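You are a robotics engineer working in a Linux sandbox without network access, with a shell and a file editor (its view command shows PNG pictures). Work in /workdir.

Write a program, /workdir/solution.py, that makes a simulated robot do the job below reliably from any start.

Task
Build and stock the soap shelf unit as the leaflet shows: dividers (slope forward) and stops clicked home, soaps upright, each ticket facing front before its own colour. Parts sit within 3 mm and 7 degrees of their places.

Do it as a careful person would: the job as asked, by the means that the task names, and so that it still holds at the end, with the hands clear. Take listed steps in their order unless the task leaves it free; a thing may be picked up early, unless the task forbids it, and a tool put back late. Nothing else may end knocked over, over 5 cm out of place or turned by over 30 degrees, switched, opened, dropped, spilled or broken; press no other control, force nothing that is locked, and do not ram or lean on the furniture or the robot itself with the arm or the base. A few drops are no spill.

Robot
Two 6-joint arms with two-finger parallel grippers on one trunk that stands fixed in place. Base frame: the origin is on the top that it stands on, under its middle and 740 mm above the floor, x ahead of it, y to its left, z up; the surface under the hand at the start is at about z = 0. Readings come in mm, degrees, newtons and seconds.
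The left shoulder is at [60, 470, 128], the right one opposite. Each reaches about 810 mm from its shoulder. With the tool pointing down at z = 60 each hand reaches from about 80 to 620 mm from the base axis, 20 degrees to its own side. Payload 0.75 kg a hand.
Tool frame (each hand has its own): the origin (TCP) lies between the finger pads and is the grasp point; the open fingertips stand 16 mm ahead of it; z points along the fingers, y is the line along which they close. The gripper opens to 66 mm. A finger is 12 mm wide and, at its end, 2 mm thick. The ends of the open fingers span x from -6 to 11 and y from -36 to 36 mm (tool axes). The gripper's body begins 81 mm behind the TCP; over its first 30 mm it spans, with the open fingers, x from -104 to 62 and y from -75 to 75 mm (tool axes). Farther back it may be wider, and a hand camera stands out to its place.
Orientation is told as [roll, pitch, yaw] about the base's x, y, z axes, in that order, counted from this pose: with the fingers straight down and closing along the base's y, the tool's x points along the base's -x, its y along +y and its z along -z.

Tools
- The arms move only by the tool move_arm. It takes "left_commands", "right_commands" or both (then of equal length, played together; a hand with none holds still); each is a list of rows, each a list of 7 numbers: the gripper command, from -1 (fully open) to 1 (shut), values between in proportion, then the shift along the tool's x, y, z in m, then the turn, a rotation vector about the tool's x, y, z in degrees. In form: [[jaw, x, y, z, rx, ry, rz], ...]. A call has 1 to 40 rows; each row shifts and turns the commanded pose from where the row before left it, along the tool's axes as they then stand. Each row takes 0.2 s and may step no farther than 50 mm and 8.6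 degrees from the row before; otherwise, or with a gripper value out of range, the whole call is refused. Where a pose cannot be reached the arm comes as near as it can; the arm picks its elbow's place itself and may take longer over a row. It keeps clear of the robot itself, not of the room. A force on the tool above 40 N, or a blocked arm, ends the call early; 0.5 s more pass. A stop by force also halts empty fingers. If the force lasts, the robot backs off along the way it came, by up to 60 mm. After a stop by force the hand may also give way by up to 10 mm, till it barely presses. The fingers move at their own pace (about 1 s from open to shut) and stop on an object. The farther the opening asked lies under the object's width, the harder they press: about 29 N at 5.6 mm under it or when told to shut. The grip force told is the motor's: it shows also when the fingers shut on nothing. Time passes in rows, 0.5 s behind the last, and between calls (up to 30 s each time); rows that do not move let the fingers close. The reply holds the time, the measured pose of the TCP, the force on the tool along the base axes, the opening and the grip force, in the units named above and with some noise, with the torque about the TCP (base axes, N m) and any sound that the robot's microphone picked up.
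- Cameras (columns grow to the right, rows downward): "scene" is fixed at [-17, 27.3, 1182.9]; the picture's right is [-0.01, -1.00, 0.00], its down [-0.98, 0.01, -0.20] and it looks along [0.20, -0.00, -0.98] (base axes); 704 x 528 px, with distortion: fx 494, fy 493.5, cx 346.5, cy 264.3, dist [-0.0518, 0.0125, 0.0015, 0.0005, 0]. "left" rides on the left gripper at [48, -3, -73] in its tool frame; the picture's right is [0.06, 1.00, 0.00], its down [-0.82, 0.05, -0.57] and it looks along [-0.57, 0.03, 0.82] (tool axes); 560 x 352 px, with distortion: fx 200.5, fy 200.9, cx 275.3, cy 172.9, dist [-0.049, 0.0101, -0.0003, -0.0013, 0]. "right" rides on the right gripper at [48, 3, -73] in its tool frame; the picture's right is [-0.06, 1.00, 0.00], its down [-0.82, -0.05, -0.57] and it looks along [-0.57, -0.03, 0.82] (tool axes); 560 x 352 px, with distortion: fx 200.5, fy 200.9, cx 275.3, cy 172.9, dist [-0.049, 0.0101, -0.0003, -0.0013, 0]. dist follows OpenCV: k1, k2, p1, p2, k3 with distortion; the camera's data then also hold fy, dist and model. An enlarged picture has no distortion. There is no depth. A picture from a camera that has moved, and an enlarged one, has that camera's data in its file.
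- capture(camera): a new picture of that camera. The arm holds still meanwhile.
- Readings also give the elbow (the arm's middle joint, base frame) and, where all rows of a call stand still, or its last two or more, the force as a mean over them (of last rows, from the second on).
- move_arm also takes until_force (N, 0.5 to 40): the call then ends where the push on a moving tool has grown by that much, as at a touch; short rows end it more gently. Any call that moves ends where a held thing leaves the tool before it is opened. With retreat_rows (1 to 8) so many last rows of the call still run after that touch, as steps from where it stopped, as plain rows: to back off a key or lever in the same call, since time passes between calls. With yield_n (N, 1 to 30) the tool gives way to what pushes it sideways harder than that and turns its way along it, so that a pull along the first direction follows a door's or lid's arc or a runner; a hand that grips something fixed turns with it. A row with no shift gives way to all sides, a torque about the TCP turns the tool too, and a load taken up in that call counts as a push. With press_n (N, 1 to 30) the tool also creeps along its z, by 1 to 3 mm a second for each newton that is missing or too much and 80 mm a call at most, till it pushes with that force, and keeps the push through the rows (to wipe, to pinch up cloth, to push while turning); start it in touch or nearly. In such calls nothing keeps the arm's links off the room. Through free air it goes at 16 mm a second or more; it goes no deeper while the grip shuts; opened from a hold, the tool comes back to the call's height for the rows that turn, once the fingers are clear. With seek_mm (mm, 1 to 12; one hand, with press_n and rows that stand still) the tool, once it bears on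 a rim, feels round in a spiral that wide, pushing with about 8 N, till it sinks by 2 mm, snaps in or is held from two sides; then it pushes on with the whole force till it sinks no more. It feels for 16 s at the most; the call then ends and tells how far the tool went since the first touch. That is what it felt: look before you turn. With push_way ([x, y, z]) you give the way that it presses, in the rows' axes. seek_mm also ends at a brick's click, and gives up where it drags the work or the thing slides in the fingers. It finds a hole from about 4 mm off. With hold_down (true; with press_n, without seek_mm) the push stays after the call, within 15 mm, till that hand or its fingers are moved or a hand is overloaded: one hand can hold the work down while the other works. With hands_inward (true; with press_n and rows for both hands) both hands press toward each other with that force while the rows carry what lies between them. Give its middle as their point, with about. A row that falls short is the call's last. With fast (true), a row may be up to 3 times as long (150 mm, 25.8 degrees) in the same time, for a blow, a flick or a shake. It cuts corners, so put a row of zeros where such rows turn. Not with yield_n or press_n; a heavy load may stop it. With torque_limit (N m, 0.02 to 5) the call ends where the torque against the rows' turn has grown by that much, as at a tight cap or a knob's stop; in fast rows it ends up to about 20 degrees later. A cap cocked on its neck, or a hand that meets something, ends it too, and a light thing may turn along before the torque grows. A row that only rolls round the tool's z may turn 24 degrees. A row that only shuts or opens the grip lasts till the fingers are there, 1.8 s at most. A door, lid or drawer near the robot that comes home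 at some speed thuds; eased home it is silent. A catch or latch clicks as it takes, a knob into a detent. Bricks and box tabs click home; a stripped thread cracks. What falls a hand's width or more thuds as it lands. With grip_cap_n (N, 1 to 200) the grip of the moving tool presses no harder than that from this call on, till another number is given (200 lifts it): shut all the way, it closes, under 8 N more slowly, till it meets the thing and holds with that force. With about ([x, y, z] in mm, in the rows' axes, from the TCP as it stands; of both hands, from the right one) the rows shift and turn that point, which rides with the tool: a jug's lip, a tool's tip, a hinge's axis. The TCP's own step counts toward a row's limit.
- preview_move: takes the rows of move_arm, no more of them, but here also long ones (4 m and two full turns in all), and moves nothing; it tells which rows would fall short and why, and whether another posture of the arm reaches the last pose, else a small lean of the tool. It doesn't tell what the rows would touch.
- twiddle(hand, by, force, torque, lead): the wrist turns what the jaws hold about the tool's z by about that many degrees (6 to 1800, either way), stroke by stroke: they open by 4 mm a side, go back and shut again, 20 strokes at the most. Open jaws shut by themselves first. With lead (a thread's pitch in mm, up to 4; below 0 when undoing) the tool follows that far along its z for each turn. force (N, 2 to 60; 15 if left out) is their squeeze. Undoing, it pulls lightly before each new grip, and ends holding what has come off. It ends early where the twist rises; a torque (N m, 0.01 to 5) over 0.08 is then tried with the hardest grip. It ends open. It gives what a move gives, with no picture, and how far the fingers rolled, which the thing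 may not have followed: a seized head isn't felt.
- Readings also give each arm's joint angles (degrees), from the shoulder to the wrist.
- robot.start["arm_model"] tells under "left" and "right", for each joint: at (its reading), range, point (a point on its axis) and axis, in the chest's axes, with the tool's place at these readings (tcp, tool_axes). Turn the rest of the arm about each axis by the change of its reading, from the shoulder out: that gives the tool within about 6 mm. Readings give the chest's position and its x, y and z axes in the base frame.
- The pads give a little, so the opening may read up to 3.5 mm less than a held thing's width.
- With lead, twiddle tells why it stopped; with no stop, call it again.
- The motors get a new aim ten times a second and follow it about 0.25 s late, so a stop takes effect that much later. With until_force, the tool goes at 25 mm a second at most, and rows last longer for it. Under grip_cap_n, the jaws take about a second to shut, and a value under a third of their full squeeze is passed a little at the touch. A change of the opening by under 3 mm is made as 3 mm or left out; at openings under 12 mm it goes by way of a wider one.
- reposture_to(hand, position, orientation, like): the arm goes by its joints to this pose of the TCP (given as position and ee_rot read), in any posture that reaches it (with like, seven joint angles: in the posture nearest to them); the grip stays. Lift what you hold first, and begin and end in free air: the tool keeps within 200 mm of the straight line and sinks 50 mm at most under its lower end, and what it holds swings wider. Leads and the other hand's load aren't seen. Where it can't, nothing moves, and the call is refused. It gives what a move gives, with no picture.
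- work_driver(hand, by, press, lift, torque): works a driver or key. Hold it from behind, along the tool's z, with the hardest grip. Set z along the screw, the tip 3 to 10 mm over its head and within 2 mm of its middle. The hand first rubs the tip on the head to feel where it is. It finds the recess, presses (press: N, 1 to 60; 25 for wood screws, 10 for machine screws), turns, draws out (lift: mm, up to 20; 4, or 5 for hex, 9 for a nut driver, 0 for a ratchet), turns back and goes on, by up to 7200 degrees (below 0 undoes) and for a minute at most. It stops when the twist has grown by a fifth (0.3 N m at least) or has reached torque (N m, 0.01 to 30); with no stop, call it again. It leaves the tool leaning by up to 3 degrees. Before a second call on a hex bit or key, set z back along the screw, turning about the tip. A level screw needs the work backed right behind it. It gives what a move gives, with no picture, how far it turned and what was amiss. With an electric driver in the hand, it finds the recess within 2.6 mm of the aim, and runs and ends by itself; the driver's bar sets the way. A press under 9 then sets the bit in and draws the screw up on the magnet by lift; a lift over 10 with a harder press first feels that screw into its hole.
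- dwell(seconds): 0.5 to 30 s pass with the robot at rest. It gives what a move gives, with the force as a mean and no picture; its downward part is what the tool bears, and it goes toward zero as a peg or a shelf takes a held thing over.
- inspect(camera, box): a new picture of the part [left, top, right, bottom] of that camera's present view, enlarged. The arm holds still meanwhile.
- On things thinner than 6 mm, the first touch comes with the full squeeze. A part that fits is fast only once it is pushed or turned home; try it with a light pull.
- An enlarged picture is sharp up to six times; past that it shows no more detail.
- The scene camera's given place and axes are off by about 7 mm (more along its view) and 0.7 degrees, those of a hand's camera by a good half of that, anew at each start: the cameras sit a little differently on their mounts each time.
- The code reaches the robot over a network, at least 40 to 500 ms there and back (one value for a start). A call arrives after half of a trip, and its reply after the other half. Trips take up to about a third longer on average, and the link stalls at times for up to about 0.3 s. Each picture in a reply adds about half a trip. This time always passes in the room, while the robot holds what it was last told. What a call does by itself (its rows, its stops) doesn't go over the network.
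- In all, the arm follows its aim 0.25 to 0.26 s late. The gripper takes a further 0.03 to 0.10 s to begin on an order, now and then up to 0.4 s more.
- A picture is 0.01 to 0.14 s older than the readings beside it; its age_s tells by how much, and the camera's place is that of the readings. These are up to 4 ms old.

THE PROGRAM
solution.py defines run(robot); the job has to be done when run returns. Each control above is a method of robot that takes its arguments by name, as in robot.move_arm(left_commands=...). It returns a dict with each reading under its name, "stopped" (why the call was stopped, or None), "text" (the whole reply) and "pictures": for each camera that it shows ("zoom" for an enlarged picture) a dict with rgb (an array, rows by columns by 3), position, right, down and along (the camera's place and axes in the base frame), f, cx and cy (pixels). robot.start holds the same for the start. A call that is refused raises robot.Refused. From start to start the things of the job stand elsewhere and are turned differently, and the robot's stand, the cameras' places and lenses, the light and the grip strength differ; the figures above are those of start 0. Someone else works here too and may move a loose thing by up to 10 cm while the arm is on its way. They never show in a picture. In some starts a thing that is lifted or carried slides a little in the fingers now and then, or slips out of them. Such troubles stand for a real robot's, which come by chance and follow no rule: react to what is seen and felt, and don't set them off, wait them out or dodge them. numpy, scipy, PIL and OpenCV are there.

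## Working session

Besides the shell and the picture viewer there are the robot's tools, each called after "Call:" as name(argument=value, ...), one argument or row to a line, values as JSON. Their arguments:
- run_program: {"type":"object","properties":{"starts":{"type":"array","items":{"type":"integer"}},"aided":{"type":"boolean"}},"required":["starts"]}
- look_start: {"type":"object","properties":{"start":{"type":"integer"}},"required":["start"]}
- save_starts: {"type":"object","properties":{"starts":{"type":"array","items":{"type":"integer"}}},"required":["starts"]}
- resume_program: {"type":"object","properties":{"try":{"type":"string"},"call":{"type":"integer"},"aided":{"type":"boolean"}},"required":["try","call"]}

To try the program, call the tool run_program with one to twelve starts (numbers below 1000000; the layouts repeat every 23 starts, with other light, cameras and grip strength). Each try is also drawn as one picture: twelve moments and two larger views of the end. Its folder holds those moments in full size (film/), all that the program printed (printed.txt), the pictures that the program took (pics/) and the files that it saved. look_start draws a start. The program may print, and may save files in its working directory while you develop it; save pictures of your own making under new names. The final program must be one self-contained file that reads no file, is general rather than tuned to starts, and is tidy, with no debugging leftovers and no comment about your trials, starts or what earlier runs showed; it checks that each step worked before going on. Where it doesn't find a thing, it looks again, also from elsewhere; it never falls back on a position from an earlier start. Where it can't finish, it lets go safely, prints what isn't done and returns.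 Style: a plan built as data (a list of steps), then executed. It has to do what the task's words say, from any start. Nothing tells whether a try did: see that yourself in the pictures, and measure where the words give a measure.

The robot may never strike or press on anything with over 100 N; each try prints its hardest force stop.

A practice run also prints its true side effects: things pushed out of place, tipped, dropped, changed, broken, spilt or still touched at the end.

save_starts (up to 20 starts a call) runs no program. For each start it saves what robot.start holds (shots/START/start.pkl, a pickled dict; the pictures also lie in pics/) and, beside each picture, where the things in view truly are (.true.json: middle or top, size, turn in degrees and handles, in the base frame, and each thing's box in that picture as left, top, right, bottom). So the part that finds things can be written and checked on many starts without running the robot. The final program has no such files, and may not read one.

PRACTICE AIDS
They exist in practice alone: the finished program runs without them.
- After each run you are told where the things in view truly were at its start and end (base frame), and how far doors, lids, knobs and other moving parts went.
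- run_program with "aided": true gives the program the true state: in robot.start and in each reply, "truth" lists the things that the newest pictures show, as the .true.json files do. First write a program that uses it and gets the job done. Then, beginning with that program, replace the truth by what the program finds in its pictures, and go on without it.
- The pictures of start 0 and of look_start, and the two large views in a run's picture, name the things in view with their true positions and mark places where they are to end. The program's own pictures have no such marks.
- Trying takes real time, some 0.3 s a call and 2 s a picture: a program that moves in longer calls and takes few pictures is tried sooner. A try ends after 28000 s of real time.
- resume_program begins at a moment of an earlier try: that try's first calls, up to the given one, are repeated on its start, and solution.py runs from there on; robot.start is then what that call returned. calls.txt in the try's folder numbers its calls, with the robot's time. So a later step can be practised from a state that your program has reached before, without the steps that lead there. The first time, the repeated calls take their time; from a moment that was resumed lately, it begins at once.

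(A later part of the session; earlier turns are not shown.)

Call:
run_program(
  starts=[149,150,151,152,153,154,155,156,157,158,159,160],
)

```text
start 149: the program ran to its end; ended at 2275 s after 1318 calls; force stops 0; side effects: none; picture: runs/052_start149/film.png
truly, at the start (base frame, mm): green price ticket middle [218.0, 184.0, 23.0], turned -85.0 degrees; green soap carton middle [52.0, -231.0, 42.0], turned 9.0 degrees; green soap carton middle [269.0, -221.0, 42.0], turned -99.0 degrees; pink price ticket middle [224.0, 120.0, 23.0], turned -85.0 degrees; pink soap carton middle [323.0, -217.0, 42.0], turned -97.0 degrees; pink soap carton middle [413.0, -26.0, 42.0], turned -137.0 degrees; orange price ticket middle [212.0, 247.0, 23.0], turned -85.0 degrees; orange soap carton middle [397.0, -296.0, 42.0], turned 62.0 degrees; orange soap carton middle [49.0, -115.0, 42.0], turned -65.0 degrees; divider middle [347.0, 196.0, 35.0], turned -175.0 degrees; divider middle [383.0, 199.0, 35.0], turned -175.0 degrees; divider middle [419.0, 202.0, 35.0], turned -175.0 degrees; divider middle [455.0, 206.0, 35.0], turned -175.0 degrees; front stop middle [252.0, 251.0, 23.0], turned -85.0 degrees; back stop middle [299.0, 255.0, 36.0], turned -85.0 degrees; front stop middle [258.0, 187.0, 23.0], turned -85.0 degrees
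truly, at the end (base frame, mm): green price ticket middle [227.0, 14.0, 26.0], turned -90.0 degrees; green soap carton middle [271.0, 15.0, 60.0], turned -90.0 degrees; green soap carton middle [183.0, 1.0, 42.0], turned 100.0 degrees; pink price ticket middle [226.0, -50.0, 26.0], turned -90.0 degrees; pink soap carton middle [292.0, -49.0, 60.0], turned -90.0 degrees; pink soap carton middle [129.0, 1.0, 42.0], turned 0.0 degrees; orange price ticket middle [226.0, -114.0, 26.0], turned -90.0 degrees; orange soap carton middle [292.0, -114.0, 60.0], turned 90.0 degrees; orange soap carton middle [130.0, 93.0, 42.0], turned -1.0 degrees; divider middle [292.0, -146.0, 38.0], turned -90.0 degrees; divider middle [292.0, -82.0, 38.0], turned -90.0 degrees; divider middle [292.0, -18.0, 38.0], turned -90.0 degrees; divider middle [292.0, 46.0, 38.0], turned -90.0 degrees; front stop middle [255.0, 14.0, 26.0], turned -90.0 degrees; back stop middle [323.0, 14.0, 39.0], turned -90.0 degrees; front stop middle [255.0, -50.0, 26.0], turned -90.0 degrees
Stopped early: back orange soap: the right arm was stopped: stopped in row 5 (right hand): the held thing left the tool; the commanded pose is now the measured one.
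Not done: back orange soap, back green soap, back pink soap.

start 150: the program ran to its end; ended at 1137 s after 705 calls; force stops 0; side effects: none; picture: runs/052_start150/film.png
truly, at the start (base frame, mm): green price ticket middle [206.0, 180.0, 23.0], turned -81.0 degrees; green soap carton middle [158.0, -71.0, 42.0], turned 175.0 degrees; green soap carton middle [458.0, -211.0, 42.0], turned -51.0 degrees; pink price ticket middle [215.0, 117.0, 23.0], turned -81.0 degrees; pink soap carton middle [448.0, -291.0, 42.0], turned -16.0 degrees; pink soap carton middle [251.0, -332.0, 42.0], turned 153.0 degrees; orange price ticket middle [196.0, 243.0, 23.0], turned -81.0 degrees; orange soap carton middle [79.0, -147.0, 42.0], turned 158.0 degrees; orange soap carton middle [370.0, -449.0, 42.0], turned -38.0 degrees; divider middle [334.0, 200.0, 35.0], turned -171.0 degrees; divider middle [370.0, 205.0, 35.0], turned -171.0 degrees; divider middle [405.0, 211.0, 35.0], turned -171.0 degrees; divider middle [441.0, 216.0, 35.0], turned -171.0 degrees; front stop middle [235.0, 249.0, 23.0], turned -81.0 degrees; back stop middle [283.0, 257.0, 36.0], turned -81.0 degrees; front stop middle [245.0, 186.0, 23.0], turned -81.0 degrees
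truly, at the end (base frame, mm): green price ticket middle [226.0, 14.0, 26.0], turned -90.0 degrees; green soap carton middle [298.0, 14.0, 60.0], turned -90.0 degrees; green soap carton middle [270.0, 14.0, 60.0], turned -90.0 degrees; pink price ticket middle [226.0, -51.0, 26.0], turned -90.0 degrees; pink soap carton middle [270.0, -51.0, 60.0], turned 90.0 degrees; pink soap carton middle [300.0, -50.0, 60.0], turned 90.0 degrees; orange price ticket middle [226.0, -115.0, 26.0], turned -90.0 degrees; orange soap carton middle [271.0, -113.0, 60.0], turned 90.0 degrees; orange soap carton middle [300.0, -115.0, 60.0], turned -90.0 degrees; divider middle [292.0, -18.0, 38.0], turned -90.0 degrees; divider middle [292.0, -146.0, 38.0], turned -90.0 degrees; divider middle [292.0, -82.0, 38.0], turned -90.0 degrees; divider middle [291.0, 46.0, 38.0], turned -90.0 degrees; front stop middle [254.0, 14.0, 26.0], turned -90.0 degrees; front stop middle [255.0, -50.0, 26.0], turned -90.0 degrees; back stop middle [323.0, -50.0, 39.0], turned -90.0 degrees
The unit is built and stocked.

start 151: the program ran to its end; ended at 1032 s after 712 calls; force stops 0; side effects: none; picture: runs/052_start151/film.png
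truly, at the start (base frame, mm): green price ticket middle [230.0, 127.0, 23.0], turned -84.0 degrees; green soap carton middle [407.0, -386.0, 42.0], turned -163.0 degrees; green soap carton middle [416.0, -159.0, 42.0], turned -49.0 degrees; pink price ticket middle [236.0, 64.0, 23.0], turned -84.0 degrees; pink soap carton middle [168.0, -265.0, 42.0], turned -171.0 degrees; pink soap carton middle [420.0, -34.0, 42.0], turned -142.0 degrees; orange price ticket middle [223.0, 191.0, 23.0], turned -84.0 degrees; orange soap carton middle [301.0, -266.0, 42.0], turned -84.0 degrees; orange soap carton middle [263.0, -416.0, 42.0], turned 111.0 degrees; divider middle [359.0, 141.0, 35.0], turned -174.0 degrees; divider middle [395.0, 144.0, 35.0], turned -174.0 degrees; divider middle [431.0, 148.0, 35.0], turned -174.0 degrees; divider middle [466.0, 152.0, 35.0], turned -174.0 degrees; front stop middle [263.0, 195.0, 23.0], turned -84.0 degrees; back stop middle [310.0, 200.0, 36.0], turned -84.0 degrees; front stop middle [270.0, 131.0, 23.0], turned -84.0 degrees
truly, at the end (base frame, mm): green price ticket middle [226.0, -36.0, 26.0], turned -90.0 degrees; green soap carton middle [299.0, -35.0, 60.0], turned -91.0 degrees; green soap carton middle [270.0, -36.0, 60.0], turned -90.0 degrees; pink price ticket middle [226.0, -100.0, 26.0], turned -90.0 degrees; pink soap carton middle [270.0, -101.0, 60.0], turned -90.0 degrees; pink soap carton middle [299.0, -100.0, 60.0], turned 90.0 degrees; orange price ticket middle [226.0, -164.0, 26.0], turned -90.0 degrees; orange soap carton middle [299.0, -165.0, 60.0], turned -90.0 degrees; orange soap carton middle [270.0, -163.0, 60.0], turned 90.0 degrees; divider middle [292.0, -196.0, 38.0], turned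 -90.0 degrees; divider middle [292.0, -132.0, 38.0], turned -90.0 degrees; divider middle [292.0, -68.0, 38.0], turned -90.0 degrees; divider middle [292.0, -4.0, 38.0], turned -90.0 degrees; front stop middle [255.0, -36.0, 26.0], turned -90.0 degrees; back stop middle [323.0, -36.0, 39.0], turned -90.0 degrees; front stop middle [255.0, -100.0, 26.0], turned -90.0 degrees
The unit is built and stocked.

start 152: the program ran to its end; ended at 1040 s after 698 calls; force stops 0; side effects: none; picture: runs/052_start152/film.png
truly, at the start (base frame, mm): green price ticket middle [192.0, 165.0, 23.0], turned -96.0 degrees; green soap carton middle [126.0, -45.0, 42.0], turned -29.0 degrees; green soap carton middle [307.0, -456.0, 42.0], turned 32.0 degrees; pink price ticket middle [186.0, 101.0, 23.0], turned -96.0 degrees; pink soap carton middle [359.0, -377.0, 42.0], turned 105.0 degrees; pink soap carton middle [463.0, -252.0, 42.0], turned -114.0 degrees; orange price ticket middle [199.0, 229.0, 23.0], turned -96.0 degrees; orange soap carton middle [188.0, -298.0, 42.0], turned 60.0 degrees; orange soap carton middle [439.0, -171.0, 42.0], turned 145.0 degrees; divider middle [322.0, 152.0, 35.0], turned 174.0 degrees; divider middle [357.0, 148.0, 35.0], turned 174.0 degrees; divider middle [393.0, 145.0, 35.0], turned 174.0 degrees; divider middle [429.0, 141.0, 35.0], turned 174.0 degrees; front stop middle [239.0, 225.0, 23.0], turned -96.0 degrees; back stop middle [286.0, 220.0, 36.0], turned -96.0 degrees; front stop middle [232.0, 161.0, 23.0], turned -96.0 degrees
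truly, at the end (base frame, mm): green price ticket middle [226.0, -36.0, 26.0], turned -90.0 degrees; green soap carton middle [270.0, -37.0, 60.0], turned -90.0 degrees; green soap carton middle [300.0, -36.0, 60.0], turned 89.0 degrees; pink price ticket middle [225.0, -100.0, 26.0], turned -90.0 degrees; pink soap carton middle [300.0, -101.0, 60.0], turned 90.0 degrees; pink soap carton middle [271.0, -101.0, 60.0], turned -90.0 degrees; orange price ticket middle [225.0, -164.0, 26.0], turned -90.0 degrees; orange soap carton middle [300.0, -166.0, 60.0], turned 90.0 degrees; orange soap carton middle [271.0, -165.0, 60.0], turned 90.0 degrees; divider middle [292.0, -196.0, 38.0], turned -90.0 degrees; divider middle [292.0, -132.0, 38.0], turned -90.0 degrees; divider middle [292.0, -68.0, 38.0], turned -90.0 degrees; divider middle [292.0, -4.0, 38.0], turned -90.0 degrees; front stop middle [255.0, -36.0, 26.0], turned -90.0 degrees; back stop middle [323.0, -36.0, 39.0], turned -90.0 degrees; front stop middle [255.0, -100.0, 26.0], turned -90.0 degrees
The unit is built and stocked.

start 153: the program ran to its end; ended at 1186 s after 672 calls; force stops 0; side effects: none; picture: runs/052_start153/film.png
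truly, at the start (base frame, mm): green price ticket middle [237.0, 201.0, 23.0], turned -88.0 degrees; green soap carton middle [310.0, -251.0, 42.0], turned 115.0 degrees; green soap carton middle [469.0, -265.0, 42.0], turned -68.0 degrees; pink price ticket middle [239.0, 137.0, 23.0], turned -88.0 degrees; pink soap carton middle [407.0, 43.0, 42.0], turned -173.0 degrees; pink soap carton middle [411.0, -283.0, 42.0], turned -89.0 degrees; orange price ticket middle [235.0, 265.0, 23.0], turned -88.0 degrees; orange soap carton middle [124.0, -156.0, 42.0], turned 175.0 degrees; orange soap carton middle [61.0, -292.0, 42.0], turned -94.0 degrees; divider middle [367.0, 205.0, 35.0], turned -178.0 degrees; divider middle [403.0, 206.0, 35.0], turned -178.0 degrees; divider middle [439.0, 208.0, 35.0], turned -178.0 degrees; divider middle [475.0, 209.0, 35.0], turned -178.0 degrees; front stop middle [275.0, 266.0, 23.0], turned -88.0 degrees; back stop middle [323.0, 268.0, 36.0], turned -88.0 degrees; front stop middle [277.0, 202.0, 23.0], turned -88.0 degrees
truly, at the end (base frame, mm): green price ticket middle [226.0, 14.0, 26.0], turned -90.0 degrees; green soap carton middle [300.0, 15.0, 60.0], turned 90.0 degrees; green soap carton middle [271.0, 15.0, 60.0], turned -90.0 degrees; pink price ticket middle [226.0, -50.0, 26.0], turned -90.0 degrees; pink soap carton middle [299.0, -49.0, 60.0], turned 89.0 degrees; pink soap carton middle [270.0, -51.0, 60.0], turned -90.0 degrees; orange price ticket middle [226.0, -114.0, 26.0], turned -90.0 degrees; orange soap carton middle [271.0, -113.0, 60.0], turned 90.0 degrees; orange soap carton middle [299.0, -114.0, 60.0], turned 90.0 degrees; divider middle [292.0, -146.0, 38.0], turned -90.0 degrees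; divider middle [292.0, -82.0, 38.0], turned -90.0 degrees; divider middle [292.0, -18.0, 38.0], turned -90.0 degrees; divider middle [292.0, 46.0, 38.0], turned -90.0 degrees; front stop middle [255.0, 14.0, 26.0], turned -90.0 degrees; back stop middle [323.0, 14.0, 39.0], turned -90.0 degrees; front stop middle [255.0, -50.0, 26.0], turned -90.0 degrees
The unit is built and stocked.

start 154: the program ran to its end; ended at 1089 s after 604 calls; force stops 0; side effects: none; picture: runs/052_start154/film.png
truly, at the start (base frame, mm): green price ticket middle [198.0, 177.0, 23.0], turned -89.0 degrees; green soap carton middle [414.0, -130.0, 42.0], turned -55.0 degrees; green soap carton middle [54.0, -131.0, 42.0], turned -154.0 degrees; pink price ticket middle [199.0, 113.0, 23.0], turned -89.0 degrees; pink soap carton middle [415.0, -35.0, 42.0], turned -41.0 degrees; pink soap carton middle [179.0, -290.0, 42.0], turned -141.0 degrees; orange price ticket middle [197.0, 241.0, 23.0], turned -89.0 degrees; orange soap carton middle [270.0, -268.0, 42.0], turned 117.0 degrees; orange soap carton middle [400.0, -282.0, 42.0], turned -108.0 degrees; divider middle [328.0, 179.0, 35.0], turned -179.0 degrees; divider middle [364.0, 180.0, 35.0], turned -179.0 degrees; divider middle [400.0, 180.0, 35.0], turned -179.0 degrees; divider middle [436.0, 181.0, 35.0], turned -179.0 degrees; front stop middle [237.0, 241.0, 23.0], turned -89.0 degrees; back stop middle [284.0, 242.0, 36.0], turned -89.0 degrees; front stop middle [238.0, 177.0, 23.0], turned -89.0 degrees
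truly, at the end (base frame, mm): green price ticket middle [226.0, 14.0, 26.0], turned -90.0 degrees; green soap carton middle [271.0, 16.0, 60.0], turned -90.0 degrees; green soap carton middle [299.0, 15.0, 60.0], turned -90.0 degrees; pink price ticket middle [226.0, -50.0, 26.0], turned -90.0 degrees; pink soap carton middle [299.0, -50.0, 60.0], turned -90.0 degrees; pink soap carton middle [270.0, -49.0, 60.0], turned -90.0 degrees; orange price ticket middle [226.0, -114.0, 26.0], turned -90.0 degrees; orange soap carton middle [271.0, -114.0, 60.0], turned 90.0 degrees; orange soap carton middle [300.0, -113.0, 60.0], turned -90.0 degrees; divider middle [292.0, -146.0, 38.0], turned -90.0 degrees; divider middle [292.0, -82.0, 38.0], turned -90.0 degrees; divider middle [292.0, -18.0, 38.0], turned -90.0 degrees; divider middle [292.0, 46.0, 38.0], turned -90.0 degrees; front stop middle [255.0, 14.0, 26.0], turned -90.0 degrees; back stop middle [323.0, 14.0, 39.0], turned -90.0 degrees; front stop middle [255.0, -50.0, 26.0], turned -90.0 degrees
The unit is built and stocked.

start 155: the program ran to its end; ended at 979 s after 624 calls; force stops 0; side effects: none; picture: runs/052_start155/film.png
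truly, at the start (base frame, mm): green price ticket middle [233.0, 210.0, 23.0], turned -97.0 degrees; green soap carton middle [125.0, 35.0, 42.0], turned 126.0 degrees; green soap carton middle [138.0, -121.0, 42.0], turned -51.0 degrees; pink price ticket middle [225.0, 147.0, 23.0], turned -97.0 degrees; pink soap carton middle [426.0, -168.0, 42.0], turned 1.0 degrees; pink soap carton middle [157.0, -215.0, 42.0], turned 5.0 degrees; orange price ticket middle [241.0, 273.0, 23.0], turned -97.0 degrees; orange soap carton middle [379.0, -249.0, 42.0], turned 157.0 degrees; orange soap carton middle [425.0, -340.0, 42.0], turned -121.0 degrees; divider middle [362.0, 193.0, 35.0], turned 173.0 degrees; divider middle [398.0, 189.0, 35.0], turned 173.0 degrees; divider middle [433.0, 184.0, 35.0], turned 173.0 degrees; divider middle [469.0, 180.0, 35.0], turned 173.0 degrees; front stop middle [281.0, 268.0, 23.0], turned -97.0 degrees; back stop middle [328.0, 262.0, 36.0], turned -97.0 degrees; front stop middle [273.0, 205.0, 23.0], turned -97.0 degrees
truly, at the end (base frame, mm): green price ticket middle [226.0, 14.0, 26.0], turned -90.0 degrees; green soap carton middle [299.0, 14.0, 60.0], turned 90.0 degrees; green soap carton middle [271.0, 13.0, 60.0], turned -90.0 degrees; pink price ticket middle [226.0, -50.0, 26.0], turned -90.0 degrees; pink soap carton middle [271.0, -51.0, 60.0], turned 90.0 degrees; pink soap carton middle [298.0, -50.0, 60.0], turned -90.0 degrees; orange price ticket middle [225.0, -114.0, 26.0], turned -90.0 degrees; orange soap carton middle [270.0, -115.0, 60.0], turned 90.0 degrees; orange soap carton middle [299.0, -113.0, 60.0], turned -90.0 degrees; divider middle [292.0, -146.0, 38.0], turned -90.0 degrees; divider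 middle [292.0, -82.0, 38.0], turned -90.0 degrees; divider middle [292.0, -18.0, 38.0], turned -90.0 degrees; divider middle [292.0, 46.0, 38.0], turned -90.0 degrees; front stop middle [255.0, 14.0, 26.0], turned -90.0 degrees; back stop middle [323.0, 14.0, 39.0], turned -90.0 degrees; front stop middle [255.0, -50.0, 26.0], turned -90.0 degrees
The unit is built and stocked.

start 156: the program ran to its end; ended at 986 s after 680 calls; force stops 0; side effects: none; picture: runs/052_start156/film.png
truly, at the start (base frame, mm): green price ticket middle [132.0, 193.0, 23.0], turned -83.0 degrees; green soap carton middle [406.0, -48.0, 42.0], turned 129.0 degrees; green soap carton middle [383.0, -260.0, 42.0], turned 118.0 degrees; pink price ticket middle [140.0, 129.0, 23.0], turned -83.0 degrees; pink soap carton middle [474.0, -296.0, 42.0], turned 125.0 degrees; pink soap carton middle [75.0, -179.0, 42.0], turned -49.0 degrees; orange price ticket middle [125.0, 256.0, 23.0], turned -83.0 degrees; orange soap carton middle [330.0, -454.0, 42.0], turned 111.0 degrees; orange soap carton middle [449.0, -150.0, 42.0], turned -12.0 degrees; divider middle [262.0, 208.0, 35.0], turned -173.0 degrees; divider middle [297.0, 212.0, 35.0], turned -173.0 degrees; divider middle [333.0, 216.0, 35.0], turned -173.0 degrees; divider middle [369.0, 220.0, 35.0], turned -173.0 degrees; front stop middle [165.0, 261.0, 23.0], turned -83.0 degrees; back stop middle [212.0, 266.0, 36.0], turned -83.0 degrees; front stop middle [172.0, 197.0, 23.0], turned -83.0 degrees
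truly, at the end (base frame, mm): green price ticket middle [226.0, 15.0, 26.0], turned -90.0 degrees; green soap carton middle [300.0, 14.0, 60.0], turned 90.0 degrees; green soap carton middle [271.0, 15.0, 60.0], turned 89.0 degrees; pink price ticket middle [226.0, -49.0, 26.0], turned -90.0 degrees; pink soap carton middle [298.0, -50.0, 60.0], turned 90.0 degrees; pink soap carton middle [271.0, -51.0, 60.0], turned -90.0 degrees; orange price ticket middle [226.0, -114.0, 26.0], turned -90.0 degrees; orange soap carton middle [271.0, -115.0, 60.0], turned 89.0 degrees; orange soap carton middle [299.0, -115.0, 60.0], turned -91.0 degrees; divider middle [292.0, -146.0, 38.0], turned -90.0 degrees; divider middle [292.0, -82.0, 38.0], turned -90.0 degrees; divider middle [292.0, -18.0, 38.0], turned -90.0 degrees; divider middle [292.0, 46.0, 38.0], turned -90.0 degrees; front stop middle [255.0, 14.0, 26.0], turned -90.0 degrees; front stop middle [255.0, -50.0, 26.0], turned -90.0 degrees; back stop middle [323.0, -50.0, 39.0], turned -90.0 degrees
The unit is built and stocked.

start 157: the program ran to its end; ended at 868 s after 605 calls; force stops 0; side effects: none; picture: runs/052_start157/film.png
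truly, at the start (base frame, mm): green price ticket middle [143.0, 255.0, 23.0], turned -89.0 degrees; green soap carton middle [247.0, -368.0, 42.0], turned 110.0 degrees; green soap carton middle [283.0, -180.0, 42.0], turned -83.0 degrees; pink price ticket middle [144.0, 191.0, 23.0], turned -89.0 degrees; pink soap carton middle [125.0, 3.0, 42.0], turned 2.0 degrees; pink soap carton middle [245.0, -255.0, 42.0], turned -31.0 degrees; orange price ticket middle [142.0, 319.0, 23.0], turned -89.0 degrees; orange soap carton middle [445.0, 15.0, 42.0], turned -60.0 degrees; orange soap carton middle [450.0, -199.0, 42.0], turned -133.0 degrees; divider middle [273.0, 257.0, 35.0], turned -179.0 degrees; divider middle [309.0, 258.0, 35.0], turned -179.0 degrees; divider middle [345.0, 259.0, 35.0], turned -179.0 degrees; divider middle [381.0, 259.0, 35.0], turned -179.0 degrees; front stop middle [182.0, 320.0, 23.0], turned -89.0 degrees; back stop middle [230.0, 321.0, 36.0], turned -89.0 degrees; front stop middle [183.0, 256.0, 23.0], turned -89.0 degrees
truly, at the end (base frame, mm): green price ticket middle [226.0, 64.0, 26.0], turned -90.0 degrees; green soap carton middle [299.0, 63.0, 60.0], turned -90.0 degrees; green soap carton middle [271.0, 64.0, 60.0], turned -89.0 degrees; pink price ticket middle [226.0, 1.0, 26.0], turned -90.0 degrees; pink soap carton middle [300.0, 0.0, 60.0], turned 90.0 degrees; pink soap carton middle [271.0, 1.0, 60.0], turned 90.0 degrees; orange price ticket middle [226.0, -63.0, 26.0], turned -90.0 degrees; orange soap carton middle [299.0, -63.0, 60.0], turned 90.0 degrees; orange soap carton middle [271.0, -65.0, 60.0], turned -90.0 degrees; divider middle [292.0, -96.0, 38.0], turned -90.0 degrees; divider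 middle [292.0, -32.0, 38.0], turned -90.0 degrees; divider middle [292.0, 32.0, 38.0], turned -90.0 degrees; divider middle [292.0, 96.0, 38.0], turned -90.0 degrees; front stop middle [255.0, 64.0, 26.0], turned -90.0 degrees; front stop middle [255.0, 0.0, 26.0], turned -90.0 degrees; front stop middle [255.0, -64.0, 26.0], turned -90.0 degrees
The unit is built and stocked.

start 158: the program ran to its end; ended at 1389 s after 820 calls; force stops 0; side effects: none; picture: runs/052_start158/film.png
truly, at the start (base frame, mm): green price ticket middle [131.0, 177.0, 23.0], turned -94.0 degrees; green soap carton middle [433.0, -36.0, 42.0], turned -29.0 degrees; green soap carton middle [296.0, -483.0, 42.0], turned 29.0 degrees; pink price ticket middle [126.0, 113.0, 23.0], turned -94.0 degrees; pink soap carton middle [251.0, -389.0, 42.0], turned -67.0 degrees; pink soap carton middle [150.0, -174.0, 42.0], turned 93.0 degrees; orange price ticket middle [135.0, 241.0, 23.0], turned -94.0 degrees; orange soap carton middle [192.0, -306.0, 42.0], turned 17.0 degrees; orange soap carton middle [465.0, -205.0, 42.0], turned -154.0 degrees; divider middle [261.0, 168.0, 35.0], turned 176.0 degrees; divider middle [296.0, 165.0, 35.0], turned 176.0 degrees; divider middle [332.0, 163.0, 35.0], turned 176.0 degrees; divider middle [368.0, 160.0, 35.0], turned 176.0 degrees; front stop middle [175.0, 238.0, 23.0], turned -94.0 degrees; back stop middle [223.0, 235.0, 36.0], turned -94.0 degrees; front stop middle [171.0, 174.0, 23.0], turned -94.0 degrees
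truly, at the end (base frame, mm): green price ticket middle [226.0, -36.0, 26.0], turned -90.0 degrees; green soap carton middle [299.0, -35.0, 60.0], turned -90.0 degrees; green soap carton middle [270.0, -36.0, 60.0], turned 90.0 degrees; pink price ticket middle [226.0, -100.0, 26.0], turned -90.0 degrees; pink soap carton middle [299.0, -98.0, 60.0], turned -90.0 degrees; pink soap carton middle [270.0, -100.0, 60.0], turned 90.0 degrees; orange price ticket middle [227.0, -164.0, 26.0], turned -90.0 degrees; orange soap carton middle [270.0, -163.0, 60.0], turned -90.0 degrees; orange soap carton middle [299.0, -166.0, 60.0], turned 89.0 degrees; divider middle [292.0, -4.0, 38.0], turned -90.0 degrees; divider middle [292.0, -196.0, 38.0], turned -90.0 degrees; divider middle [292.0, -132.0, 38.0], turned -90.0 degrees; divider middle [292.0, -68.0, 38.0], turned -90.0 degrees; front stop middle [255.0, -36.0, 26.0], turned -90.0 degrees; back stop middle [323.0, -36.0, 39.0], turned -90.0 degrees; front stop middle [255.0, -100.0, 26.0], turned -90.0 degrees
The unit is built and stocked.

start 159: the program ran to its end; ended at 1164 s after 663 calls; force stops 0; side effects: none; picture: runs/052_start159/film.png
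truly, at the start (base frame, mm): green price ticket middle [158.0, 198.0, 23.0], turned -91.0 degrees; green soap carton middle [84.0, -126.0, 42.0], turned -36.0 degrees; green soap carton middle [444.0, -26.0, 42.0], turned 79.0 degrees; pink price ticket middle [157.0, 134.0, 23.0], turned -91.0 degrees; pink soap carton middle [267.0, -266.0, 42.0], turned -54.0 degrees; pink soap carton middle [465.0, -353.0, 42.0], turned 69.0 degrees; orange price ticket middle [160.0, 262.0, 23.0], turned -91.0 degrees; orange soap carton middle [306.0, -422.0, 42.0], turned -89.0 degrees; orange soap carton middle [143.0, -199.0, 42.0], turned 111.0 degrees; divider middle [288.0, 196.0, 35.0], turned 179.0 degrees; divider middle [324.0, 195.0, 35.0], turned 179.0 degrees; divider middle [360.0, 194.0, 35.0], turned 179.0 degrees; divider middle [396.0, 194.0, 35.0], turned 179.0 degrees; front stop middle [200.0, 261.0, 23.0], turned -91.0 degrees; back stop middle [247.0, 260.0, 36.0], turned -91.0 degrees; front stop middle [198.0, 197.0, 23.0], turned -91.0 degrees
truly, at the end (base frame, mm): green price ticket middle [226.0, 14.0, 26.0], turned -90.0 degrees; green soap carton middle [271.0, 13.0, 60.0], turned -90.0 degrees; green soap carton middle [300.0, 14.0, 60.0], turned 90.0 degrees; pink price ticket middle [226.0, -50.0, 26.0], turned -90.0 degrees; pink soap carton middle [300.0, -49.0, 60.0], turned -90.0 degrees; pink soap carton middle [271.0, -48.0, 60.0], turned 90.0 degrees; orange price ticket middle [226.0, -114.0, 26.0], turned -90.0 degrees; orange soap carton middle [271.0, -114.0, 60.0], turned -90.0 degrees; orange soap carton middle [300.0, -114.0, 60.0], turned 90.0 degrees; divider middle [292.0, -18.0, 38.0], turned -90.0 degrees; divider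 middle [292.0, -146.0, 38.0], turned -90.0 degrees; divider middle [292.0, -82.0, 38.0], turned -90.0 degrees; divider middle [292.0, 46.0, 38.0], turned -90.0 degrees; front stop middle [255.0, 14.0, 26.0], turned -90.0 degrees; back stop middle [323.0, 14.0, 39.0], turned -90.0 degrees; front stop middle [255.0, -50.0, 26.0], turned -90.0 degrees
The unit is built and stocked.

start 160: the program ran to its end; ended at 932 s after 616 calls; force stops 0; side effects: none; picture: runs/052_start160/film.png
truly, at the start (base frame, mm): green price ticket middle [181.0, 200.0, 23.0], turned -96.0 degrees; green soap carton middle [80.0, -176.0, 42.0], turned -81.0 degrees; green soap carton middle [227.0, -211.0, 42.0], turned -10.0 degrees; pink price ticket middle [175.0, 136.0, 23.0], turned -96.0 degrees; pink soap carton middle [112.0, -266.0, 42.0], turned 169.0 degrees; pink soap carton middle [455.0, 7.0, 42.0], turned -11.0 degrees; orange price ticket middle [187.0, 263.0, 23.0], turned -96.0 degrees; orange soap carton middle [127.0, -76.0, 42.0], turned 114.0 degrees; orange soap carton middle [408.0, -395.0, 42.0], turned 167.0 degrees; divider middle [310.0, 187.0, 35.0], turned 174.0 degrees; divider middle [346.0, 183.0, 35.0], turned 174.0 degrees; divider middle [382.0, 180.0, 35.0], turned 174.0 degrees; divider middle [418.0, 176.0, 35.0], turned 174.0 degrees; front stop middle [227.0, 259.0, 23.0], turned -96.0 degrees; back stop middle [274.0, 255.0, 36.0], turned -96.0 degrees; front stop middle [221.0, 196.0, 23.0], turned -96.0 degrees
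truly, at the end (base frame, mm): green price ticket middle [226.0, 14.0, 26.0], turned -90.0 degrees; green soap carton middle [300.0, 14.0, 60.0], turned -89.0 degrees; green soap carton middle [271.0, 15.0, 60.0], turned -90.0 degrees; pink price ticket middle [226.0, -50.0, 26.0], turned -90.0 degrees; pink soap carton middle [271.0, -48.0, 60.0], turned -90.0 degrees; pink soap carton middle [299.0, -51.0, 60.0], turned -89.0 degrees; orange price ticket middle [226.0, -114.0, 26.0], turned -90.0 degrees; orange soap carton middle [300.0, -114.0, 60.0], turned -90.0 degrees; orange soap carton middle [271.0, -113.0, 60.0], turned 90.0 degrees; divider middle [292.0, -18.0, 38.0], turned -90.0 degrees; divider middle [292.0, -146.0, 38.0], turned -90.0 degrees; divider middle [292.0, -82.0, 38.0], turned -90.0 degrees; divider middle [292.0, 46.0, 38.0], turned -90.0 degrees; front stop middle [255.0, -50.0, 26.0], turned -90.0 degrees; back stop middle [323.0, 14.0, 39.0], turned -90.0 degrees; front stop middle [255.0, -114.0, 26.0], turned -90.0 degrees
The unit is built and stocked.
```

```bash
cd /workdir; wc -l runs/052_start149/calls.txt; ls runs/052_start149/pics | wc -l; ls runs/052_start149/pics | grep png | awk 'NR%1==0' | tr '\n' ' ' | cut -c1-6000; cat mont.py dev.py | head -70
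```

```text
1318 runs/052_start149/calls.txt
1036
000_left.png 000_right.png 000_scene.png 006_scene.png 007_zoom.png 008_scene.png 009_zoom.png 010_scene.png 013_right.png 014_zoom.png 015_right.png 018_right.png 020_right.png 025_left.png 026_zoom.png 027_left.png 030_left.png 032_left.png 035_scene.png 036_zoom.png 037_zoom.png 038_zoom.png 039_zoom.png 040_zoom.png 041_zoom.png 043_scene.png 046_left.png 048_left.png 050_left.png 058_left.png 060_left.png 064_left.png 069_scene.png 074_right.png 076_right.png 078_right.png 086_right.png 088_right.png 091_right.png 098_scene.png 1009_right.png 1012_scene.png 1013_zoom.png 1014_scene.png 1015_zoom.png 1016_scene.png 1017_scene.png 1019_right.png 1022_scene.png 1023_zoom.png 1024_scene.png 1025_zoom.png 1026_scene.png 1027_scene.png 1029_right.png 102_left.png 1032_scene.png 1033_zoom.png 1034_scene.png 1035_zoom.png 1036_scene.png 1037_scene.png 1044_scene.png 1045_zoom.png 1047_left.png 1048_left.png 104_left.png 1050_scene.png 1051_zoom.png 1052_scene.png 1053_zoom.png 1054_scene.png 1055_scene.png 1056_scene.png 1058_left.png 1060_left.png 1062_left.png 106_left.png 1070_left.png 1072_left.png 1074_left.png 1079_left.png 1081_scene.png 1083_right.png 1085_right.png 1088_right.png 1095_right.png 1097_right.png 1100_scene.png 1101_zoom.png 1102_scene.png 1103_zoom.png 1104_scene.png 1105_scene.png 1107_right.png 1110_scene.png 1111_zoom.png 1112_scene.png 1113_zoom.png 1114_scene.png 1115_scene.png 1117_right.png 1119_right.png 1122_right.png 1126_right.png 1128_scene.png 1130_left.png 1132_left.png 1135_left.png 1141_left.png 1143_left.png 1153_left.png 1157_scene.png 1158_zoom.png 1159_scene.png 1160_zoom.png 1161_scene.png 1162_scene.png 1164_left.png 1166_left.png 116_left.png 1174_left.png 1179_left.png 1181_scene.png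 1183_right.png 1185_right.png 1188_right.png 118_left.png 1196_right.png 1199_scene.png 1200_zoom.png 1201_scene.png 1202_zoom.png 1203_scene.png 1204_scene.png 1206_right.png 1209_scene.png 1210_zoom.png 1211_scene.png 1212_zoom.png 1213_scene.png 1214_scene.png 1216_right.png 1219_scene.png 1220_zoom.png 1221_scene.png 1222_zoom.png 1223_scene.png 1224_scene.png 1226_right.png 1228_right.png 122_left.png 1231_right.png 1236_right.png 1238_scene.png 1240_right.png 1242_right.png 1245_right.png 1253_right.png 1255_right.png 1266_right.png 1269_scene.png 1270_zoom.png 1271_scene.png 1272_zoom.png 1273_scene.png 1274_scene.png 1276_right.png 1278_right.png 127_scene.png 1282_right.png 1294_right.png 1295_right.png 1297_scene.png 1298_zoom.png 1299_scene.png 1300_zoom.png 1301_scene.png 1302_scene.png 1303_zoom.png 1304_scene.png 1306_right.png 1308_right.png 1310_right.png 1316_right.png 1319_scene.png 131_right.png 1320_zoom.png 1321_scene.png 1322_zoom.png 1323_scene.png 1324_scene.png 1326_right.png 1329_scene.png 1330_zoom.png 1331_scene.png 1332_zoom.png 1333_scene.png 1334_scene.png 1336_right.png 1338_right.png 133_right.png 1341_right.png 1346_right.png 1348_scene.png 1350_right.png 1352_right.png 1355_right.png 135_right.png 142_right.png 144_right.png 147_right.png 154_scene.png 157_left.png 160_left.png 162_left.png 170_left.png 172_left.png 176_left.png 182_scene.png 184_left.png 186_left.png 188_left.png 195_left.png 197_left.png 200_left.png 206_scene.png 208_left.png 210_left.png 213_left.png 221_left.png 223_left.png 226_left.png 233_left.png 234_right.png 235_zoom.png 237_left.png 239_left.png 244_left.png 248_scene.png 251_right.png 253_right.png 255_right.png 263_right.png 265_right.png 269_right.png 275_scene.png 278_left.png 280_left.png 282_left.png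 290_left.png 292_left.png 296_left.png 301_scene.png 302_zoom.png 304_left.png 306_left.png 308_left.png 314_left.png 317_left.png 321_left.png 326_scene.png 329_right.png 331_right.png 333_right.png 341_right.png 343_right.png 347_right.png 353_scene.png 354_zoom.png 357_left.png 359_left.png 361_left.png 368_left.png 370_left.png 373_left.png 380_scene.png 382_left.png 384_left.png 387_left.png 393_left.png 395_left.png 401_left.png 407_scene.png 409_left.png 411_left.png 414_left.png 420_left.png 422_left.png 425_left.png 430_scene.png 433_right.png 435_right.png 437_right.png 444_right.png 446_right.png 451_right.png 455_right.png 456_scene.png 459_left.png 461_left.png 464_left.png 470_left.png 472_left.png 476_left.png 481_left.png 482_scene.png 484_left.png 486_left.png 488_left.png 494_left.png 496_left.png 500_left.png 504_left.png 508_right.png 509_zoom.png 511_right.png 512_zoom.png 514_right.png 515_zoom.png 517_scene.png 519_right.png 521_right.png 523_right.png 529_right.png 531_right.png 533_right.png 535_right.png 537_right.png 541_right.png 543_scene.png 545_right.png 547_right.png 549_right.png 556_right.png 558_right.png 560_right.png 562_right.png 564_right.png 568_right.png 571_scene.png 573_right.png 575_right.png 577_right.png 584_right.png 586_right.png 590_right.png 592_right.png 594_right.png 599_right.png 602_scene.png 604_right.png 606_right.png 609_right.png 615_right.png 618_scene.png 619_zoom.png 620_scene.png 621_zoom.png 622_scene.png 623_scene.png 625_right.png 628_scene.png 629_zoom.png 630_scene.png 631_zoom.png 632_scene.png 633_scene.png 635_right.png 638_scene.png 639_zoom.png 640_scene.png 641_zoom.png 642_scene.png 643_scene.png 645_right.png 647_right.png 650_right.png 657_right.png 659_scene.png 661_right.png 663_right.png 666_right.png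 676_right.png 678_right.png 690_right.png 694_scene.png 695_zoom.png 696_scene.png 697_zoom.png 698_scene.png 699_scene.png 701_right.png 704_scene.png 705_zoom.png 706_scene.png 707_zoom.png 708_scene.png 709_scene.png 711_right.png 713_right.png 716_right.png 725_right.png 727_scene.png 729_right.png 731_right.png 733_right.png 740_right.png 743_scene.png 744_zoom.png 745_scene.png 746_zoom.png 747_scene.png 748_scene.png 750_right.png 752_right.png 755_right.png 761_right.png 763_scene.png 765_right.png 767_right.png 770_right.png 777_right.png 780_scene.png 781_zoom.png 782_scene.png 783_zoom.png 784_scene.png 785_scene.p
import sys
from PIL import Image, ImageDraw
def mont(files,out,cols=3,size=None,crop=None,labels=None):
    ims=[Image.open(f).convert('RGB') if isinstance(f,str) else Image.fromarray(f) for f in files]
    if crop: ims=[i.crop(crop) for i in ims]
    if size: ims=[i.resize(size,Image.LANCZOS) for i in ims]
    w=max(i.width for i in ims);h=max(i.height for i in ims)
    rows=(len(ims)+cols-1)//cols
    M=Image.new('RGB',(w*cols,h*rows))
    for k,i in enumerate(ims):
        M.paste(i,((k%cols)*w,(k//cols)*h))
        l=labels[k] if labels else (files[k][-28:] if isinstance(files[k],str) else str(k))
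        ImageDraw.Draw(M).text(((k%cols)*w+3,(k//cols)*h+3),l,fill=(255,255,0))
    M.save(out)
if __name__=='__main__':
    mont(sys.argv[3:],sys.argv[1],int(sys.argv[2]))
import json, pickle, numpy as np, cv2
from PIL import Image
from mont import mont
np.set_printoptions(precision=2,suppress=True,linewidth=160)
def loadpic(p):
    p=p.replace('.png','')
    d=json.load(open(p+'.json')); d['rgb']=np.array(Image.open(p+'.png').convert('RGB')); return d
def proj(d,P):
    P=np.asarray(P,float)
    R=np.array([d['right'],d['down'],d['along']]); q=(P-np.array(d['position']))@R.T
    x=q[...,0]/q[...,2];y=q[...,1]/q[...,2]
    if 'dist' in d:
        k1,k2,p1,p2,k3=d['dist'];r=x*x+y*y;s=1+k1*r+k2*r*r
        x,y=x*s+2*p1*x*y+p2*(r+2*x*x),y*s+p1*(r+2*y*y)+2*p2*x*y
    return np.stack([d['f']*x+d['cx'],d.get('fy',d['f'])*y+d['cy']],-1)
def back(d,uv,z):
    uv=np.asarray(uv,float);R=np.array([d['right'],d['down'],d['along']])
    r=np.stack([(uv[...,0]-d['cx'])/d['f'],(uv[...,1]-d['cy'])/d['f'],np.ones(uv.shape[:-1])],-1)@R
    p=np.array(d['position']);return p+r*((z-p[2])/r[...,2])[...,None]
def rect(d,c,yaw,z,hx,hy,s):
    a=np.radians(yaw);xs=np.arange(hx,-hx,-1/s);ys=np.arange(hy,-hy,-1/s)
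    X,Y=np.meshgrid(xs,ys,indexing='ij')
    P=np.stack([c[0]+X*np.cos(a)-Y*np.sin(a),c[1]+X*np.sin(a)+Y*np.cos(a),np.full_like(X,z)],-1)
    uv=proj(d,P).astype(np.float32)
    return cv2.remap(d['rgb'],uv[...,0],uv[...,1],cv2.INTER_CUBIC)
import glob
def lastrun(n=1): return sorted(glob.glob('/workdir/runs/*'))[-n]
def loadlog(d):
    if isinstance(d,int): d=glob.glob('/workdir/runs/%03d_*'%d)[0]
    return pickle.load(open(d+'/log.pkl','rb'))
def picof(e,name=None):
    ps=e[2]['pictures'];p=dict(ps[name] if name else list(ps.values())[0])
    p['rgb']=cv2.imdecode(np.frombuffer(p['rgb'],np.uint8),1);return p
def overlay(p,pose,model,scenery=(),screens=(),scale=2,gain=None,img=None,col=(0,255,0)):
    import lib
    e=lib.visible_edges(p,pose,list(model),list(scenery),list(screens))
    if img is None:
        im=p.rgb.astype(float);g=gain or 130/np.percentile(im,75);im=np.clip(im*g,0,255).astype(np.uint8)
        im=cv2.resize(im,None,fx=scale,fy=scale,interpolation=cv2.INTER_CUBIC)
    else: im=img
    for u in p.project(lib.apply(pose,e.points)):
        u=(u+.5)*scale-.5
        cv2.circle(im,(int(u[0]*16),int(u[1]*16)),10,col,-1,cv2.LINE_AA,4)
    return im
def rd(r,h):
    import lib
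    return lib.frame(r[h+'_position'],lib.Rotation.from_euler('xyz',r[h+'_ee_rot'],degrees=True).as_matrix()@lib.DOWN)
class Run:
    """restore the program's state at a picture call"""
    def __init__(s,d):
        s.d=sorted(glob.glob('/workdir/runs/%s*'%d))[0];s.L=pickle.load(open(s.d+'/log.pkl','rb'));fs=sorted((f for f in glob.glob(s.d+'/pics/*.png') if '/000_' not in f),key=lambda f:int(f.split('/')[-1].split('_')[0]));fs=fs[-len(s.pics()):];s.files=dict(zip(s.pics(),fs));assert len(fs)==len(s.pics()),(len(fs),len(s.pics()))
    def pic(s,n,name=None):
        import lib
        ps=s.L[n][2]['pictures'];name=name or list(ps)[0];p=dict(ps[name]);f=s.files[n] if n else '%s/pics/000_%s.png'%(s.d,name);p['rgb']=np.array(Image.open(f).convert('RGB')) if n or glob.glob(f) else np.zeros((4,4,3),np.uint8);return p
```

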